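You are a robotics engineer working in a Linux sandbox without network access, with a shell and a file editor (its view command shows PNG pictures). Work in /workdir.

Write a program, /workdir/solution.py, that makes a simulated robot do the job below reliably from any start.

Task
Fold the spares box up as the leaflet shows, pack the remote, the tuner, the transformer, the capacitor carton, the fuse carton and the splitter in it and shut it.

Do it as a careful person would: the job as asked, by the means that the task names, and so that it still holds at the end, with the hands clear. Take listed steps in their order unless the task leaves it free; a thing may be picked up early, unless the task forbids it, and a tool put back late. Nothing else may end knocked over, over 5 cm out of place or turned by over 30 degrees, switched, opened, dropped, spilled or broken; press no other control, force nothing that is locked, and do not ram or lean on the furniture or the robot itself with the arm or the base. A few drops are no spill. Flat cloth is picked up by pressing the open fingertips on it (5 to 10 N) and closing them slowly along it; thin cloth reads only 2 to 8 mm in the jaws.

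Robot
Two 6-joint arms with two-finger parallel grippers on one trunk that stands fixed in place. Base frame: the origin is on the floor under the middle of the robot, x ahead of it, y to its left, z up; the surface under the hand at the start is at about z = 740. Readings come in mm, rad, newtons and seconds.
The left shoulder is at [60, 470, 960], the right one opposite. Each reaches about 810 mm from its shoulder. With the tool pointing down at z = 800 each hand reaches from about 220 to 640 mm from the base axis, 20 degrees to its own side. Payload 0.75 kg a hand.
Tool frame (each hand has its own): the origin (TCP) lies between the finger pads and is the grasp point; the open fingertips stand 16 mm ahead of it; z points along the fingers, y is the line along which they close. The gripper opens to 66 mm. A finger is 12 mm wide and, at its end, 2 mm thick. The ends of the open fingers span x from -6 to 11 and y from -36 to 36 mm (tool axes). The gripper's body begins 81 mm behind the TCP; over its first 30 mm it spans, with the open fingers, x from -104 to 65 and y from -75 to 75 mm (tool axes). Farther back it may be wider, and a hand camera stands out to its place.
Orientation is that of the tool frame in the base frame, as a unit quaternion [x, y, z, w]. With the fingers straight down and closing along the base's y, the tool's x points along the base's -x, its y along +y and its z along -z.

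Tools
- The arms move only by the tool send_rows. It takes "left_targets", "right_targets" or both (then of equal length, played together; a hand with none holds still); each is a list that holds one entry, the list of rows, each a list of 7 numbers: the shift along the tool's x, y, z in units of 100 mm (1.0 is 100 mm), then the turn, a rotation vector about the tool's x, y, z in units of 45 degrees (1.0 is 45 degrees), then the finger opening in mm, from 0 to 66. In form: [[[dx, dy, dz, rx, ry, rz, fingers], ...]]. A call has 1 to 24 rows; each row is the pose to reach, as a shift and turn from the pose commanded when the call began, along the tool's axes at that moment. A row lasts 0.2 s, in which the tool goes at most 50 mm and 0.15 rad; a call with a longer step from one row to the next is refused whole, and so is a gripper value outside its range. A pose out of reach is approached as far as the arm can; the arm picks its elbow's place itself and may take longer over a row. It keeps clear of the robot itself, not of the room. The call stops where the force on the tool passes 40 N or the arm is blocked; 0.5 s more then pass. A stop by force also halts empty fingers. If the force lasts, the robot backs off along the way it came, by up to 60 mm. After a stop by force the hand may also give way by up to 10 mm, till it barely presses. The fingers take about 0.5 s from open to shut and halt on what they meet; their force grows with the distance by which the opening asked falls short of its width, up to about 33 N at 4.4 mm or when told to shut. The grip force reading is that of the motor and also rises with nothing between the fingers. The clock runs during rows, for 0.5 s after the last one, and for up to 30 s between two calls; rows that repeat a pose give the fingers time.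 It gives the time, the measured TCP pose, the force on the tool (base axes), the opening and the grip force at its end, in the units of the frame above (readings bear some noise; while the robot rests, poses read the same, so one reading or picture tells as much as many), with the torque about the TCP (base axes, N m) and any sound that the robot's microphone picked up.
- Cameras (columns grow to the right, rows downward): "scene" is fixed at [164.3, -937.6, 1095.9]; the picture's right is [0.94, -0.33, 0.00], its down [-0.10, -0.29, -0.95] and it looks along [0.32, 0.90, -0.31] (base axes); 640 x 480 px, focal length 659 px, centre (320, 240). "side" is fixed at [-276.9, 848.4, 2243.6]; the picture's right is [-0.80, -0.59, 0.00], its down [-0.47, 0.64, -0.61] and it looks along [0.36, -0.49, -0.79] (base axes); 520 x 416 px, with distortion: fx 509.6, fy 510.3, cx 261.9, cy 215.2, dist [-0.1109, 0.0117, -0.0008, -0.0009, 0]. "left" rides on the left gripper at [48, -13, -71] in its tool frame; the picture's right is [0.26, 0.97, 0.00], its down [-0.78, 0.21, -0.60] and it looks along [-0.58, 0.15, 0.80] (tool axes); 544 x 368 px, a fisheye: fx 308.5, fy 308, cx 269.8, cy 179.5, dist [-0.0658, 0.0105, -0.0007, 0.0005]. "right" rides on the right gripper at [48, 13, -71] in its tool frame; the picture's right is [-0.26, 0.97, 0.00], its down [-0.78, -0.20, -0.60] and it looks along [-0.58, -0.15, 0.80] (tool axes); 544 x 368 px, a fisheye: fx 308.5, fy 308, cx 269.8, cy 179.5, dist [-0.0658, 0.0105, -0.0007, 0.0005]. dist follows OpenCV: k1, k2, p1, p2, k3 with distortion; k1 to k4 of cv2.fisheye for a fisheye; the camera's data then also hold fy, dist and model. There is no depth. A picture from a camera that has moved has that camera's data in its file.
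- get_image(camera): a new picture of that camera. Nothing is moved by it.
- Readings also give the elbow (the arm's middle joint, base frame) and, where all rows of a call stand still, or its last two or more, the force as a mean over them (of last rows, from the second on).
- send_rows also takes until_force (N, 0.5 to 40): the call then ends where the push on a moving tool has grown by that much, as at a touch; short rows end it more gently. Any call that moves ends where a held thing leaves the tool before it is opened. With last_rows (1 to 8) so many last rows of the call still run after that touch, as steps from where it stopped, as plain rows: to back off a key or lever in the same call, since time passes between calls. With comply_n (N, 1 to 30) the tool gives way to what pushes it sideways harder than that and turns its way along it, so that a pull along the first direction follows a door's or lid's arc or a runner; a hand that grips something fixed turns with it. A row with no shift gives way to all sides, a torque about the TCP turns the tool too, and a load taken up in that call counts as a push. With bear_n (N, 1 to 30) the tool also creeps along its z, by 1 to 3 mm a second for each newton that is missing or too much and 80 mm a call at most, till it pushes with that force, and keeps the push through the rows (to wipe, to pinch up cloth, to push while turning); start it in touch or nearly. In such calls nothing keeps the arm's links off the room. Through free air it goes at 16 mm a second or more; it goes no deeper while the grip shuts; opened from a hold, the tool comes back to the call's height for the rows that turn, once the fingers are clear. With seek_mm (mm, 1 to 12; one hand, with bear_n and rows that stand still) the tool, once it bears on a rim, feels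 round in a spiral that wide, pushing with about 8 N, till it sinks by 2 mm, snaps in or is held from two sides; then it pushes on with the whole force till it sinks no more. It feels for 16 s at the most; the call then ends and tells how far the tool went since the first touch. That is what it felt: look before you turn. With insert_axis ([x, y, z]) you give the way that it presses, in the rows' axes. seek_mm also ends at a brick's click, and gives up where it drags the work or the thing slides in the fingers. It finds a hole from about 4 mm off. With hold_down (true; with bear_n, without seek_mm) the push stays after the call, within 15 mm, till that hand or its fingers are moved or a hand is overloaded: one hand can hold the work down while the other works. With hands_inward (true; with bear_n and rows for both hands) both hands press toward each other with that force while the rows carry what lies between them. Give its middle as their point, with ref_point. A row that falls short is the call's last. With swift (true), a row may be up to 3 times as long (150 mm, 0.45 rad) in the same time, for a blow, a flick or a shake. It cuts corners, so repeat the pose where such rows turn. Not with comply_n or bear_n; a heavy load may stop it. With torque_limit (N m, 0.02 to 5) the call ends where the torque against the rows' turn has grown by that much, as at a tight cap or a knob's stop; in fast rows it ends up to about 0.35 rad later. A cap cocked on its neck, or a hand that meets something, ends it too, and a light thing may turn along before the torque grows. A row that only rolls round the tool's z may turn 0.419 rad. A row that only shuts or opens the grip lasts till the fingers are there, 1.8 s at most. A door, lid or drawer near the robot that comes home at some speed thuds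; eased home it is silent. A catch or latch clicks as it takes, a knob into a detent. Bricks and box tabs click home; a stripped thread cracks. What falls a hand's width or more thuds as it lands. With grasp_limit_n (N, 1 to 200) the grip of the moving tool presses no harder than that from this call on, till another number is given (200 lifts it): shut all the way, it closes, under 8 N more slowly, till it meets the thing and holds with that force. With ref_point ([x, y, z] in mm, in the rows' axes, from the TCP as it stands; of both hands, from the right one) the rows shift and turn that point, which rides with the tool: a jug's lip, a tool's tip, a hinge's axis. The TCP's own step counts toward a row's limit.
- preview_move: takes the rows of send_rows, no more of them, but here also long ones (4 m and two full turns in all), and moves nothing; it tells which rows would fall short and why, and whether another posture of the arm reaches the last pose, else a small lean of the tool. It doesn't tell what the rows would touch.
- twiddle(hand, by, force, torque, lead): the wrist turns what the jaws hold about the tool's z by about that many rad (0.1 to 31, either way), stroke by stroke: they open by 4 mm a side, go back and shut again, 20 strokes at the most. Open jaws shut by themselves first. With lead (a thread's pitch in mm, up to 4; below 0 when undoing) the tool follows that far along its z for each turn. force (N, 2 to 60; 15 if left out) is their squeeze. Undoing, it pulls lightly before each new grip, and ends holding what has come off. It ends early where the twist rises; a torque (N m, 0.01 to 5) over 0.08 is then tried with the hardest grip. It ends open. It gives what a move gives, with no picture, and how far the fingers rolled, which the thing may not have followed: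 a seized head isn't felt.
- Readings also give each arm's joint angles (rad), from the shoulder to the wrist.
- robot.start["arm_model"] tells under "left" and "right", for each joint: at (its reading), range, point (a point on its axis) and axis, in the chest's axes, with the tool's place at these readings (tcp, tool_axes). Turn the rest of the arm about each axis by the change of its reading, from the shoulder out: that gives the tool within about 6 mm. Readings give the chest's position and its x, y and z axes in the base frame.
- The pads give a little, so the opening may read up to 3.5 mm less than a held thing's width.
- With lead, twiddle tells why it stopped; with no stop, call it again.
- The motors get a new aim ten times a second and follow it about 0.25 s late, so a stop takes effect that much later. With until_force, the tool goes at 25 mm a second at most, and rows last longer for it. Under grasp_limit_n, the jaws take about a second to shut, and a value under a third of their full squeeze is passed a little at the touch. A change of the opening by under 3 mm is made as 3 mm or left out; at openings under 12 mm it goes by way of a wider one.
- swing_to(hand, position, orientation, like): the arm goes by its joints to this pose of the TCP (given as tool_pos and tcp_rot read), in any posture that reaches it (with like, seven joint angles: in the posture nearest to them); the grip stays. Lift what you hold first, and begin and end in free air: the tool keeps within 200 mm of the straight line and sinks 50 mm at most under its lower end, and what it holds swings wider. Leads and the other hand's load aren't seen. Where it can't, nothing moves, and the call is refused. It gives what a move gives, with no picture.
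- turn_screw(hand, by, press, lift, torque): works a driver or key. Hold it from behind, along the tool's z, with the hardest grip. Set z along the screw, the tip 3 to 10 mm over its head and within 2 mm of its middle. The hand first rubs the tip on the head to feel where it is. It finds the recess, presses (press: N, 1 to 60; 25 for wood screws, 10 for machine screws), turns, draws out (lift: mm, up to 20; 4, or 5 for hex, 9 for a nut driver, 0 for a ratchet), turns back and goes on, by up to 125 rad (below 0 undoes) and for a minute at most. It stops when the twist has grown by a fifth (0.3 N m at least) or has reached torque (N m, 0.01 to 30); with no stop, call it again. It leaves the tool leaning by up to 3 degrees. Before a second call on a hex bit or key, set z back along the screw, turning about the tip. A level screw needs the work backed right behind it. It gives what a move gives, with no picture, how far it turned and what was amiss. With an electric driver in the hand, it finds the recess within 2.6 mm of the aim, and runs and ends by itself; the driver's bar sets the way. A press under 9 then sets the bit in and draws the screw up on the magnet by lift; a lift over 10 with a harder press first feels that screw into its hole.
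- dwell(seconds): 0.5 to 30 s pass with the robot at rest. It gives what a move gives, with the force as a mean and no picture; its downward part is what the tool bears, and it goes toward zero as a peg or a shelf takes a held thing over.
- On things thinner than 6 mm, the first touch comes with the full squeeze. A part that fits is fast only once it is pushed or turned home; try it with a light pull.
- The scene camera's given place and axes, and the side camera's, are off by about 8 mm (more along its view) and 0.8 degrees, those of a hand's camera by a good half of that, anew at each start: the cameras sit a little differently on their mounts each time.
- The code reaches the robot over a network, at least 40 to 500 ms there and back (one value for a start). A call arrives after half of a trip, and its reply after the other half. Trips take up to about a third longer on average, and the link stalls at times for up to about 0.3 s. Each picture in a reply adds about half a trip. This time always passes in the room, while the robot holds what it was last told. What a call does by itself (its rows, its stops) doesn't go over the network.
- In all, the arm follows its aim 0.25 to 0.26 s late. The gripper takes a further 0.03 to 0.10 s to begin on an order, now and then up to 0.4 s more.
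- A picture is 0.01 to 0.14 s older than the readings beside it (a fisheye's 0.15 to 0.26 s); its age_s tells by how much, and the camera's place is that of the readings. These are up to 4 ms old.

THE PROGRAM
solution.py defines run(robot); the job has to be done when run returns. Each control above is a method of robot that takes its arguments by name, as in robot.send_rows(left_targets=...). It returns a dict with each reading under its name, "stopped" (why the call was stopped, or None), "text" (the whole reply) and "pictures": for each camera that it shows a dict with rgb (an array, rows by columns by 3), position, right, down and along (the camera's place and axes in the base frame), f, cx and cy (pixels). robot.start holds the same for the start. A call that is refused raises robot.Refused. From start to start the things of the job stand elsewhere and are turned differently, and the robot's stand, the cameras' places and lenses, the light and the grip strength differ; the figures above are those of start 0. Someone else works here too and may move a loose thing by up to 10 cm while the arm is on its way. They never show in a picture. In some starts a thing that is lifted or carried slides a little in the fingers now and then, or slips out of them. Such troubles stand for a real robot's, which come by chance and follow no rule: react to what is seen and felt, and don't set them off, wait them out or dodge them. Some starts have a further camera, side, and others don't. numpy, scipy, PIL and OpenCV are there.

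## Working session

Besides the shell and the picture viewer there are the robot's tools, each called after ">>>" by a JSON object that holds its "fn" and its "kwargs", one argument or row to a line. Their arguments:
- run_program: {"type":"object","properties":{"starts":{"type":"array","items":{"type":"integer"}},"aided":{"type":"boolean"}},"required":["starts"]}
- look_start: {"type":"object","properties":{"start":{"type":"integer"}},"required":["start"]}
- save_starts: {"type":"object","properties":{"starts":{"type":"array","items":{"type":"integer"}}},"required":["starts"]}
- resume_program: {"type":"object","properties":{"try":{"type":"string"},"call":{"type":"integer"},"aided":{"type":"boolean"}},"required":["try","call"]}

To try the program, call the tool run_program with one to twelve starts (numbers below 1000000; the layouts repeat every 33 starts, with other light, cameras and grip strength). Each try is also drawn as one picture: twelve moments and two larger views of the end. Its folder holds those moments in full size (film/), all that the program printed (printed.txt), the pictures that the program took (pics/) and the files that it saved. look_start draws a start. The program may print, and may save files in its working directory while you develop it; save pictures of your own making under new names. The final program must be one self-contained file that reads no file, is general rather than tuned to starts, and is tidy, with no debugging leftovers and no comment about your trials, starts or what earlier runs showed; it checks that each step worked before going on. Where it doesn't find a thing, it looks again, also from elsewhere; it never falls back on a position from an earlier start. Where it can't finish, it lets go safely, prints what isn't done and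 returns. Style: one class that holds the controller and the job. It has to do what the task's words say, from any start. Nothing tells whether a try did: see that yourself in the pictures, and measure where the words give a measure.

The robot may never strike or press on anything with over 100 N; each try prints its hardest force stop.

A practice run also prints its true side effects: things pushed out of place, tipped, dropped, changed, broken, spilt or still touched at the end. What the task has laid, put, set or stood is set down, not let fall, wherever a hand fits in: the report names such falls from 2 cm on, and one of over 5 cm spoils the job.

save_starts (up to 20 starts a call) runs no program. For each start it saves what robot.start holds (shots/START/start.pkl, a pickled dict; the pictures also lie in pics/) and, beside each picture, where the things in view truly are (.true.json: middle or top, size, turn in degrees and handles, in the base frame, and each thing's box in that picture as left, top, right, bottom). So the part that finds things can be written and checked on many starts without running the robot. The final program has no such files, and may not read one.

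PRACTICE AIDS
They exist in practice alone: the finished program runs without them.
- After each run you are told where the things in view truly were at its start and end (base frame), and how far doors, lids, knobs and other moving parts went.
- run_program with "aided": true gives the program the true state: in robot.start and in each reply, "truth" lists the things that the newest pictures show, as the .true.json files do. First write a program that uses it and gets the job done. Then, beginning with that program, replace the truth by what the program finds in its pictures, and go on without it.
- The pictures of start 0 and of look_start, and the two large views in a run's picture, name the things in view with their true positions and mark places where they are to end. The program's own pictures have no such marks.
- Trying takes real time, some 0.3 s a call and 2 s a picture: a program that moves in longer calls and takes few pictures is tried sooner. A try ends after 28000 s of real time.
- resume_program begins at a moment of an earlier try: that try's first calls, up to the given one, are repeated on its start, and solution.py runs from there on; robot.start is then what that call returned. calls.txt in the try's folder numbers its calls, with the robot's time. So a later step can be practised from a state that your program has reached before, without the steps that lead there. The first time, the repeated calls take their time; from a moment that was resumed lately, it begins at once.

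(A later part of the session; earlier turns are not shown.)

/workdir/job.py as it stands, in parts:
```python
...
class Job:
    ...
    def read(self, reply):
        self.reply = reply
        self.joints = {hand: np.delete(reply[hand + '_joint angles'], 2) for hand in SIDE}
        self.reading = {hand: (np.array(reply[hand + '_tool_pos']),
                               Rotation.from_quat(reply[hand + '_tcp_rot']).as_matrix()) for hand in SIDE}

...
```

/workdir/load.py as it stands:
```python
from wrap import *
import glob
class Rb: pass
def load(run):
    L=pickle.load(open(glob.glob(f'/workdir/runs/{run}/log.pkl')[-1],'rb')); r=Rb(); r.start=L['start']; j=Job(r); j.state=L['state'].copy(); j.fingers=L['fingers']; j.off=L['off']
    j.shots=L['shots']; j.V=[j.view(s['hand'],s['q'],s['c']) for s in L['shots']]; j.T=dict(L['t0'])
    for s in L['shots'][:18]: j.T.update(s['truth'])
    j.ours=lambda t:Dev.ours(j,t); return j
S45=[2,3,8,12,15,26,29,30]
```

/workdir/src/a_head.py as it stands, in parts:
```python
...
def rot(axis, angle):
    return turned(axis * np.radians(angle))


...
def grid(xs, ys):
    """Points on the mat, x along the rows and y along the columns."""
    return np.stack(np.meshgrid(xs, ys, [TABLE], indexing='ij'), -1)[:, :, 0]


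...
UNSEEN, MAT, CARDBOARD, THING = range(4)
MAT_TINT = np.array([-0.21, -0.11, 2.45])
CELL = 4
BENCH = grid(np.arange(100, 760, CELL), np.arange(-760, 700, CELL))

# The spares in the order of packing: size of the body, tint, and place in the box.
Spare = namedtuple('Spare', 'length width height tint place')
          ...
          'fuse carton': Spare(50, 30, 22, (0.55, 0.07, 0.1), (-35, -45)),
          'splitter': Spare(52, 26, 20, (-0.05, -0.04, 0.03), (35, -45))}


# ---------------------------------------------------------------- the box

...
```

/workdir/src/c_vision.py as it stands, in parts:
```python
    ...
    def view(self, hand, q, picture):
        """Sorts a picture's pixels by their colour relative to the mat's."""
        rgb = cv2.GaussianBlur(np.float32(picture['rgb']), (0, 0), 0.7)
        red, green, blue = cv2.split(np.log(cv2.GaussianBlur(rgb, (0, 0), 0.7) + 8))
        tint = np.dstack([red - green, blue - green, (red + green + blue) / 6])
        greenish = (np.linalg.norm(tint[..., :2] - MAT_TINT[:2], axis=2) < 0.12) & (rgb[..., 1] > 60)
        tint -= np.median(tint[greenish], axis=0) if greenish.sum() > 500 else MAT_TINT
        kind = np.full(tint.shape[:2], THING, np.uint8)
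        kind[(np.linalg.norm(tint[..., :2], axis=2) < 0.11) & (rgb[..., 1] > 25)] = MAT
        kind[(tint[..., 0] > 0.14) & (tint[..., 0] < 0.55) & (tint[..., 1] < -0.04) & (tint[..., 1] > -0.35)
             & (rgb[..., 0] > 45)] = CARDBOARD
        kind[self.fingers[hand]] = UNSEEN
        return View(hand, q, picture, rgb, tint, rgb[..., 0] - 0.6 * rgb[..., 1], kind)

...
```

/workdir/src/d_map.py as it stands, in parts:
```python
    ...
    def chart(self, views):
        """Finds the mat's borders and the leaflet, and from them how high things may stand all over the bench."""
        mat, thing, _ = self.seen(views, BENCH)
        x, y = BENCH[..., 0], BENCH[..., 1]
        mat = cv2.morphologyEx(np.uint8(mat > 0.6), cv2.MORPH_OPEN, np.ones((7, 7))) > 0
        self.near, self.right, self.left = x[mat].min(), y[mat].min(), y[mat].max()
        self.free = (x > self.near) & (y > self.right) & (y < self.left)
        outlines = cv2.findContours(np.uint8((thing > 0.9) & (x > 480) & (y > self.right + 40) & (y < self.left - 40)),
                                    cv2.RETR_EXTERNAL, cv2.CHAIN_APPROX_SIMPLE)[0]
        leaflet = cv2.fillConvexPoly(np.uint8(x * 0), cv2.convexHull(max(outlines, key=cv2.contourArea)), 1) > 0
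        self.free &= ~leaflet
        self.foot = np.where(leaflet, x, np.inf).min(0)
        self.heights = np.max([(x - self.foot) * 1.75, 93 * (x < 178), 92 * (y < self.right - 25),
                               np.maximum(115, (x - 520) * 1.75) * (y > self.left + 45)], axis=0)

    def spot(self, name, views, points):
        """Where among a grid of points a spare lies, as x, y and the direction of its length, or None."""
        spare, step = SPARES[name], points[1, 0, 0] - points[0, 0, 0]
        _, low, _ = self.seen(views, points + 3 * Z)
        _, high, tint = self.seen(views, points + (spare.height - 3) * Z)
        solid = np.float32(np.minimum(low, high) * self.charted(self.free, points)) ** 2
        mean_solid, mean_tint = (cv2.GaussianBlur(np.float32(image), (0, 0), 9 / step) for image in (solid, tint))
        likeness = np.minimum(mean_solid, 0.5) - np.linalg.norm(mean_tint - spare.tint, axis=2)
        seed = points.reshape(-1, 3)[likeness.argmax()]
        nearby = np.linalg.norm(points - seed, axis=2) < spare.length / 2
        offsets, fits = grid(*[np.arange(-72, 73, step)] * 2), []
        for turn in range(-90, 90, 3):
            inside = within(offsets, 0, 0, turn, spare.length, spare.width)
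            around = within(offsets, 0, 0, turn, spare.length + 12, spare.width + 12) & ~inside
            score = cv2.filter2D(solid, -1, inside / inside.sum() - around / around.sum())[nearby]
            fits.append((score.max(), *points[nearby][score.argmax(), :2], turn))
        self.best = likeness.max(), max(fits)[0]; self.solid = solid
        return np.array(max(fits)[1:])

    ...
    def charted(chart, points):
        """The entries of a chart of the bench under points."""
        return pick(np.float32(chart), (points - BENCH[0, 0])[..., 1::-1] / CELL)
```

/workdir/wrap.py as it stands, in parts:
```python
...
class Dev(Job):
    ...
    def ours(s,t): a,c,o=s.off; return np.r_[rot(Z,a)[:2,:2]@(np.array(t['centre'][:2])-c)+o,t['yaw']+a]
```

View /workdir/v/m.png

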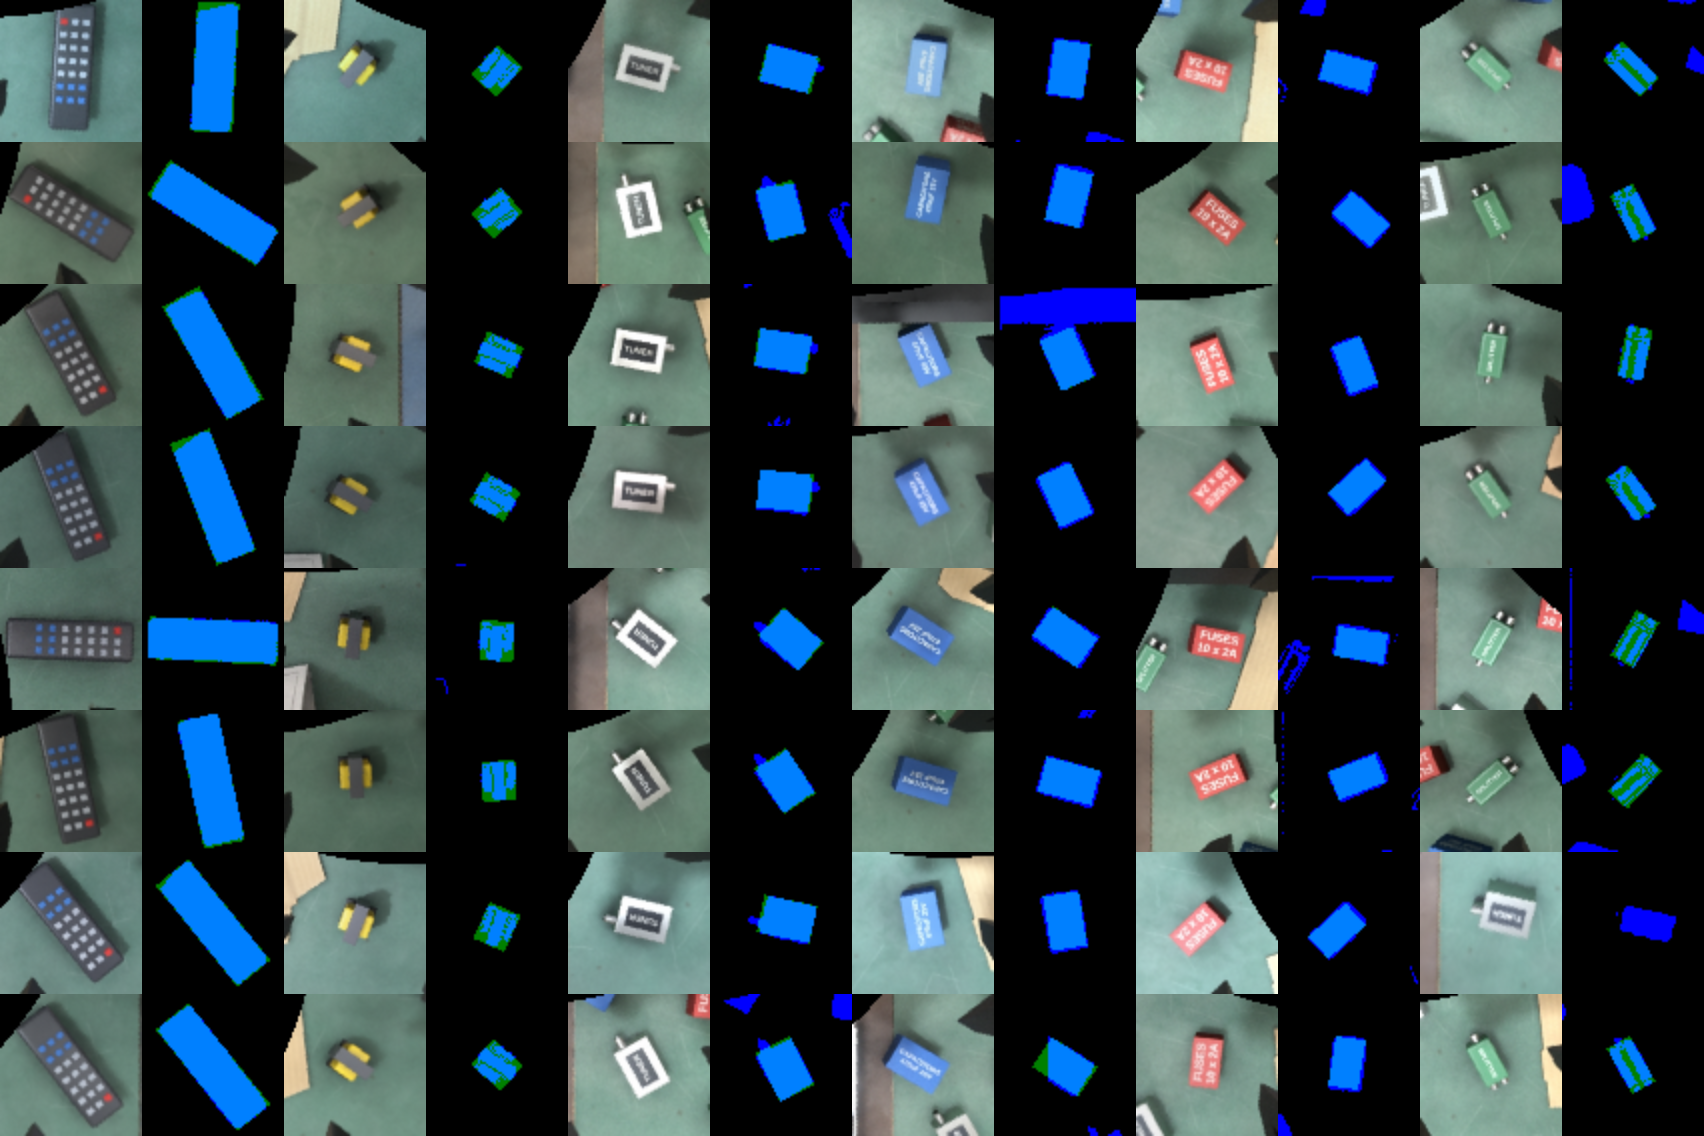

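```bash
cd /workdir && python - <<'E'
p='/workdir/src/d_map.py'; s=open(p).read()
old=s[s.index("        solid = np.float32"):s.index("        seed =")]
new='''        free = self.charted(self.free, points)
        solid = cv2.morphologyEx(np.float32(np.minimum(low, high)) ** 2 * free, cv2.MORPH_CLOSE,
                                 np.ones((int(6 / step) * 2 + 1,) * 2))
        sums = cv2.GaussianBlur(np.float32(np.dstack([tint * solid[..., None], solid])), (0, 0), 9 / step) + 1e-3
        likeness = np.minimum(sums[..., 3], 0.5) - 2 * np.linalg.norm(sums[..., :3] / sums[..., 3:] - spare.tint, axis=2)
        solid += 0.4 * (1 - free)
'''
open(p,'w').write(s.replace(old,new).replace("self.solid = solid","self.solid = solid; self.like = likeness"))
E
sed -i 's/(-0.05, -0.04, 0.03)/(-0.06, -0.05, 0.03)/' src/a_head.py; ./build; python - <<'E'
from load import *
for s in S45:
    j=load(f'045_start{s}'); V=j.V[:18]; j.chart(V); o='';o2=''
    for v,sh in zip(j.V[18:],j.shots[18:]):
        k=sh['tag']; t=j.T[k]; g=j.ours(t); g[2]+=90*(t['size'][0]<t['size'][1])
        def e(p,G): d=p-g; d[2]=(d[2]+90)%180-90; d[:2]=d[:2]@rot(Z,g[2])[:2,:2]; return '%s %d %d %.2f/%.2f %.2f|'%(k[:2],np.hypot(*d[:2]),d[2],j.best[0],j.like[np.linalg.norm(G[...,:2]-g[:2],axis=2)>(80 if k=='remote' else 50)].max(),j.best[1])
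        p=j.spot(k,V,BENCH); o+=e(p,BENCH); G=grid(*(np.arange(-130,131,2)+c for c in p[:2]))
        p=j.spot(k,[v],G); o2+=e(p,G)
    print(s,o,'\n  ',o2)
E
```

```text
2 re 3 -2 0.41/0.17 0.74|tr 4 3 0.34/0.09 0.51|tu 6 0 0.47/0.38 0.52|ca 1 8 0.38/0.15 0.60|fu 3 8 0.48/-0.14 0.54|sp 3 -4 0.34/0.00 0.42| 
   re 0 0 0.29/-0.15 0.91|tr 4 -2 0.37/-1.98 0.76|tu 3 0 0.49/-0.03 0.86|ca 5 0 0.46/-0.19 0.81|fu 2 2 0.37/-0.12 0.70|sp 3 -1 0.42/-0.10 0.89|
3 re 2 -1 0.45/0.01 0.84|tr 5 -28 0.44/-0.06 0.65|tu 3 1 0.41/0.17 0.56|ca 15 -82 0.34/0.04 0.54|fu 14 82 0.36/-0.09 0.54|sp 5 3 0.33/-0.14 0.54| 
   re 2 -1 0.43/-0.07 0.93|tr 5 7 0.40/-0.43 0.77|tu 1 1 0.32/-0.11 0.82|ca 2 -4 0.10/-0.30 0.72|fu 3 -1 0.21/-0.26 0.70|sp 5 0 0.48/-0.20 0.89|
8 re 0 1 0.42/0.05 0.81|tr 1 4 0.38/-0.02 0.53|tu 4 -1 0.44/0.38 0.69|ca 0 5 0.20/0.14 0.63|fu 11 81 0.38/-0.08 0.55|sp 2 5 0.37/-0.11 0.63| 
   re 2 1 0.42/-0.08 0.92|tr 1 -1 0.35/-2.21 0.80|tu 1 1 0.45/-0.05 0.84|ca 4 0 0.27/-0.19 0.65|fu 3 0 0.45/-0.11 0.69|sp 4 -3 0.48/-0.53 0.87|
12 re 2 0 0.46/-0.03 0.84|tr 3 -6 0.43/-0.04 0.61|tu 6 6 0.49/0.25 0.69|ca 9 86 0.43/0.03 0.54|fu 12 88 0.37/-0.07 0.56|sp 3 0 0.37/-0.07 0.62| 
   re 2 0 0.43/-0.06 0.94|tr 1 0 0.39/-0.74 0.81|tu 1 0 0.49/-0.19 0.83|ca 5 0 0.17/-0.13 0.73|fu 1 -1 0.45/-0.23 0.72|sp 1 0 0.48/-0.46 0.88|
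15 re 0 0 0.36/-0.05 0.82|tr 3 13 0.41/0.07 0.52|tu 1 -1 0.50/0.28 0.45|ca 1 -1 0.27/0.10 0.59|fu 12 89 0.40/-0.08 0.55|sp 5 0 0.33/-0.10 0.66| 
   re 0 0 0.38/-0.11 0.91|tr 5 -4 0.37/-0.52 0.74|tu 7 -4 0.45/-0.07 0.81|ca 2 -4 0.18/-0.29 0.76|fu 5 0 0.25/-0.17 0.63|sp 6 0 0.43/-0.01 0.83|
26 re 1 0 0.42/-0.05 0.79|tr 2 -86 0.42/-0.03 0.54|tu 7 -11 0.47/0.34 0.49|ca 5 4 0.24/0.15 0.56|fu 11 -64 0.39/-0.06 0.52|sp 2 -5 0.33/-0.09 0.57| 
   re 0 0 0.42/-0.06 0.96|tr 2 0 0.45/-0.60 0.77|tu 9 -2 0.45/-0.09 0.83|ca 3 1 0.13/-0.11 0.74|fu 2 -1 0.41/-0.12 0.70|sp 2 0 0.46/-0.42 0.82|
29 re 2 0 0.46/0.00 0.84|tr 3 26 0.42/0.04 0.53|tu 8 13 0.46/0.26 0.38|ca 4 -10 0.45/0.08 0.64|fu 12 -85 0.45/-0.14 0.54|sp 7 0 0.30/-0.05 0.34| 
   re 2 0 0.44/-0.02 0.95|tr 2 -3 0.32/-2.56 0.74|tu 10 1 0.47/0.05 0.84|ca 3 -1 0.43/0.01 0.71|fu 2 -1 0.42/-0.25 0.73|sp 3 2 0.44/-0.02 0.79|
30 re 2 1 0.45/0.14 0.86|tr 1 54 0.44/0.02 0.55|tu 3 1 0.48/0.47 0.60|ca 6 -16 0.33/0.07 0.58|fu 3 -2 0.47/-0.09 0.54|sp 1 -4 0.40/-0.03 0.53| 
   re 0 1 0.43/0.10 0.94|tr 1 -5 0.40/-0.11 0.81|tu 9 -1 0.44/-0.20 0.83|ca 7 -1 0.25/-0.04 0.66|fu 1 -2 0.50/-0.18 0.70|sp 2 1 0.46/-0.14 0.86|
```

```bash
cd /workdir && python - <<'E'
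p='/workdir/src/d_map.py'; s=open(p).read()
old=s[s.index("        likeness = np.minimum"):s.index("        solid += 0.4")]
new='''        colour = sums[..., :3] / sums[..., 3:] - GREY
        colour[..., :2] /= np.linalg.norm(colour[..., :2], axis=2, keepdims=True) + 0.1
        likeness = np.minimum(2 * sums[..., 3], 1) - np.linalg.norm(colour - spare.colour, axis=2)
'''
s=s.replace(old,new).replace("(x > self.near) & (y > self.right)","(x > max(self.near, 185)) & (y > self.right)")
open(p,'w').write(s)
p='/workdir/src/a_head.py'; s=open(p).read()
old=s[s.index("# The spares in the order"):s.index("# ---------------------------------------------------------------- the box")]
new='''# The spares in the order of packing: size of the body, redness, blueness and brightness, and place in the box.
Spare = namedtuple('Spare', 'length width height colour place')
SPARES = {'remote': Spare(130, 42, 18, (-0.15, 0.25, -0.22), (0, 57)),
          'tuner': Spare(54, 38, 17, (0, -0.05, 0.1), (66, 1)),
          'transformer': Spare(40, 34, 30, (0.1, -0.65, -0.06), (-72, 1)),
          'capacitor carton': Spare(55, 36, 30, (-0.55, 0.5, 0.05), (-8, 1)),
          'fuse carton': Spare(50, 30, 22, (0.8, -0.05, 0.1), (-35, -45)),
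          'splitter': Spare(52, 26, 20, (-0.62, -0.35, 0.03), (35, -45))}


'''
s=s.replace(old,new).replace("MAT_TINT = np.array([-0.21, -0.11, 2.45])","MAT_TINT, GREY = np.array([-0.21, -0.11, 2.45]), np.array([0.19, 0.1, 0])")
open(p,'w').write(s)
E
./build; cat > t_spot2.py <<'E'
from load import *
for s in S45:
    j=load(f'045_start{s}'); V=j.V[:18]; j.chart(V); o='';o2=''
    for v,sh in zip(j.V[18:],j.shots[18:]):
        k=sh['tag']; t=j.T[k]; g=j.ours(t); g[2]+=90*(t['size'][0]<t['size'][1])
        def e(p,G):
            d=p-g; L=np.where(np.linalg.norm(G[...,:2]-g[:2],axis=2)>(80 if k=='remote' else 50),j.like,-9)
            return '%s %d %.2f/%.2f%s %.2f|'%(k[:2],np.hypot(*d[:2]),j.best[0],L.max(),G.reshape(-1,3)[L.argmax(),:2].astype(int) if L.max()>j.best[0]-.25 else '',j.best[1])
        p=j.spot(k,V,BENCH); o+=e(p,BENCH); G=grid(*(np.arange(-130,131,2)+c for c in p[:2]))
        p=j.spot(k,[v],G); o2+=e(p,G)
    print(s,o,'\n  ',o2)
E
python t_spot2.py
```

```text
2 re 3 0.95/0.62 0.74|tr 4 0.91/0.69[ 444 -628] 0.51|tu 6 0.96/0.73[ 756 -428] 0.52|ca 1 0.94/0.86[416 224] 0.60|fu 3 0.98/0.60 0.54|sp 3 0.92/0.54 0.42| 
   re 0 0.85/-0.01 0.91|tr 4 0.88/-1.49 0.76|tu 3 0.97/0.32 0.86|ca 5 0.96/0.10 0.81|fu 2 0.95/0.20 0.70|sp 3 0.94/0.31 0.89|
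3 re 2 0.91/0.65 0.84|tr 5 0.95/0.46 0.65|tu 3 0.80/0.57[268 424] 0.56|ca 15 0.94/0.77[292 452] 0.54|fu 14 0.97/0.63 0.54|sp 5 0.92/0.22 0.54| 
   re 2 0.82/0.00 0.93|tr 5 0.92/-0.62 0.77|tu 3 0.66/0.18 0.68|ca 1 0.87/-0.15 0.67|fu 3 0.96/-0.15 0.70|sp 5 0.97/0.23 0.89|
8 re 0 0.88/0.63[ 424 -404] 0.81|tr 1 0.92/0.59 0.53|tu 4 0.92/0.73[ 756 -296] 0.69|ca 0 0.88/0.81[376 228] 0.63|fu 11 0.98/0.67 0.55|sp 2 0.92/0.28 0.63| 
   re 2 0.83/-0.03 0.92|tr 1 0.90/-1.53 0.80|tu 1 0.84/0.27 0.82|ca 4 0.90/0.42 0.65|fu 3 1.00/0.23 0.69|sp 4 0.99/-0.46 0.87|
12 re 2 0.90/0.59 0.84|tr 3 0.94/0.56 0.61|tu 6 0.96/0.69 0.69|ca 11 0.93/0.75[300 308] 0.53|fu 12 0.96/0.65 0.56|sp 3 0.92/0.40 0.62| 
   re 2 0.82/-0.20 0.94|tr 1 0.90/-0.68 0.81|tu 1 0.91/-0.31 0.83|ca 3 0.87/0.11 0.73|fu 1 0.98/-0.19 0.72|sp 1 0.95/0.04 0.88|
15 re 0 0.83/0.65[ 356 -500] 0.82|tr 3 0.93/0.57 0.52|tu 1 0.94/0.74[ 664 -276] 0.45|ca 1 0.93/0.76[336 248] 0.59|fu 12 0.98/0.67 0.55|sp 5 0.92/0.40 0.66| 
   re 0 0.81/-0.14 0.91|tr 5 0.92/-0.48 0.74|tu 7 0.89/0.21 0.81|ca 3 0.85/-0.14 0.74|fu 1 0.95/0.22 0.69|sp 6 0.95/0.63 0.83|
26 re 1 0.89/0.64 0.79|tr 2 0.94/0.56 0.54|tu 7 0.95/0.76[688 168] 0.49|ca 1 0.90/0.83[364 344] 0.62|fu 2 0.97/0.69 0.52|sp 2 0.91/0.38 0.57| 
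   re 0 0.81/-0.06 0.96|tr 2 0.94/-0.72 0.77|tu 5 0.93/-0.05 0.70|ca 5 0.86/0.29 0.73|fu 2 1.00/-0.10 0.70|sp 2 0.95/0.07 0.82|
29 re 2 0.91/0.47 0.84|tr 3 0.95/0.71[ 568 -592] 0.53|tu 8 0.85/0.63[352 244] 0.38|ca 4 0.94/0.81[304 208] 0.64|fu 12 0.94/0.64 0.54|sp 7 0.79/0.47 0.34| 
   re 2 0.85/-0.04 0.95|tr 2 0.91/-1.57 0.74|tu 10 0.85/0.20 0.84|ca 3 0.94/0.10 0.71|fu 2 0.94/-0.15 0.73|sp 3 0.95/0.51 0.79|
30 re 2 0.89/0.61 0.86|tr 1 0.95/0.69 0.55|tu 3 0.97/0.83[720 140] 0.60|ca 6 0.92/0.79[260 260] 0.58|fu 3 0.98/0.64 0.54|sp 1 0.93/0.48 0.53| 
   re 0 0.87/0.34 0.94|tr 1 0.95/0.01 0.81|tu 9 0.91/0.21 0.83|ca 7 0.92/0.44 0.66|fu 1 0.99/0.20 0.70|sp 2 0.95/0.33 0.86|
```

```bash
cd /workdir && sed -i 's|(red + green + blue) / 6|(red + green + blue) / 3|' src/c_vision.py && sed -i 's/-0.11, 2.45/-0.11, 4.8/; s/(-0.15, 0.25, -0.22)/(-0.1, 0.2, -0.45)/; s/(0, -0.05, 0.1)/(0, -0.1, 0.15)/; s/-0.65, -0.06)/-0.65, -0.12)/; s/(-0.55, 0.5, 0.05)/(-0.55, 0.55, 0)/; s/(0.8, -0.05, 0.1)/(0.8, -0.05, 0.12)/; s/-0.35, 0.03)/-0.35, 0.05)/' src/a_head.py && python - <<'E'
p='/workdir/src/d_map.py'; s=open(p).read()
s=s.replace("self.free &= ~leaflet","self.free &= cv2.dilate(np.uint8(leaflet), np.ones((5, 5))) == 0").replace("(x > max(self.near, 185)) &","(x > max(self.near, 185)) & (x < 720) &").replace("(thing > 0.9)","(thing > 0.8)").replace("9 / step) + 1e-3","11 / step) + 1e-3").replace("np.minimum(2 * sums[..., 3], 1)","np.minimum(2.5 * sums[..., 3], 1)")
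open(p,'w').write(s)
E
./build; python t_spot2.py
```

```text
2 re 2 0.88/0.37 0.73|tr 4 0.85/0.63[ 448 -632] 0.51|tu 6 0.95/0.55 0.52|ca 1 0.96/0.80[412 220] 0.60|fu 3 0.97/0.46 0.54|sp 3 0.92/0.39 0.42| 
   re 0 0.69/-0.06 0.91|tr 4 0.84/-1.17 0.76|tu 3 0.99/0.28 0.86|ca 7 0.95/0.04 0.71|fu 2 0.96/0.18 0.70|sp 3 0.93/0.28 0.89|
3 re 3 0.85/0.38 0.82|tr 5 0.93/0.29 0.65|tu 3 0.75/0.43 0.56|ca 15 0.99/0.70 0.54|fu 11 0.98/0.50 0.53|sp 5 0.92/0.22 0.54| 
   re 2 0.81/0.05 0.93|tr 5 0.87/-0.67 0.77|tu 5 0.52/0.20 0.62|ca 2 0.89/-0.03 0.72|fu 3 0.96/-0.04 0.61|sp 5 0.98/0.17 0.89|
8 re 0 0.83/0.39 0.81|tr 1 0.87/0.27 0.53|tu 4 0.86/0.55 0.69|ca 0 0.94/0.79[376 224] 0.63|fu 11 0.98/0.57 0.55|sp 2 0.92/0.25 0.63| 
   re 2 0.81/0.01 0.92|tr 1 0.85/-0.89 0.80|tu 2 0.80/0.26 0.75|ca 4 0.94/0.39 0.65|fu 3 0.99/0.22 0.69|sp 4 0.99/-0.16 0.87|
12 re 2 0.87/0.36 0.84|tr 3 0.94/0.41 0.61|tu 6 0.97/0.54 0.69|ca 14 0.95/0.69 0.52|fu 12 0.96/0.53 0.56|sp 3 0.92/0.37 0.62| 
   re 2 0.80/-0.07 0.94|tr 1 0.89/-0.93 0.81|tu 1 0.88/-0.17 0.83|ca 3 0.89/0.03 0.73|fu 1 0.97/-0.00 0.72|sp 1 0.95/0.03 0.88|
15 re 0 0.78/0.40 0.82|tr 3 0.89/0.54 0.52|tu 1 0.93/0.52 0.45|ca 12 0.95/0.74[332 252] 0.55|fu 12 0.97/0.56 0.55|sp 5 0.91/0.25 0.66| 
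   re 0 0.74/-0.07 0.91|tr 5 0.86/-0.94 0.74|tu 5 0.85/0.19 0.63|ca 5 0.91/-0.01 0.66|fu 1 0.96/0.22 0.69|sp 6 0.95/0.56 0.83|
26 re 1 0.84/0.40 0.79|tr 2 0.88/0.33 0.54|tu 7 0.87/0.55 0.49|ca 7 0.95/0.81[368 332] 0.57|fu 2 0.97/0.59 0.52|sp 2 0.92/0.32 0.57| 
   re 0 0.80/-0.03 0.96|tr 2 0.93/-0.70 0.77|tu 4 0.81/0.01 0.69|ca 7 0.92/0.23 0.66|fu 2 0.98/0.02 0.70|sp 2 0.95/0.05 0.82|
29 re 2 0.87/0.38 0.84|tr 3 0.91/0.63 0.53|tu 8 0.87/0.51 0.38|ca 5 0.92/0.75[308 208] 0.57|fu 12 0.94/0.49 0.54|sp 7 0.83/0.40 0.34| 
   re 2 0.84/0.05 0.95|tr 2 0.81/-0.92 0.74|tu 13 0.87/0.18 0.83|ca 4 0.93/0.02 0.62|fu 2 0.95/-0.03 0.73|sp 3 0.94/0.47 0.79|
30 re 2 0.86/0.38 0.86|tr 1 0.92/0.53 0.55|tu 3 0.96/0.47 0.60|ca 6 0.98/0.72 0.58|fu 3 0.97/0.50 0.54|sp 1 0.93/0.37 0.53| 
   re 3 0.84/0.21 0.88|tr 1 0.90/0.00 0.81|tu 3 0.86/0.23 0.64|ca 7 0.95/0.38 0.66|fu 1 0.99/0.17 0.70|sp 2 0.94/0.27 0.86|
```

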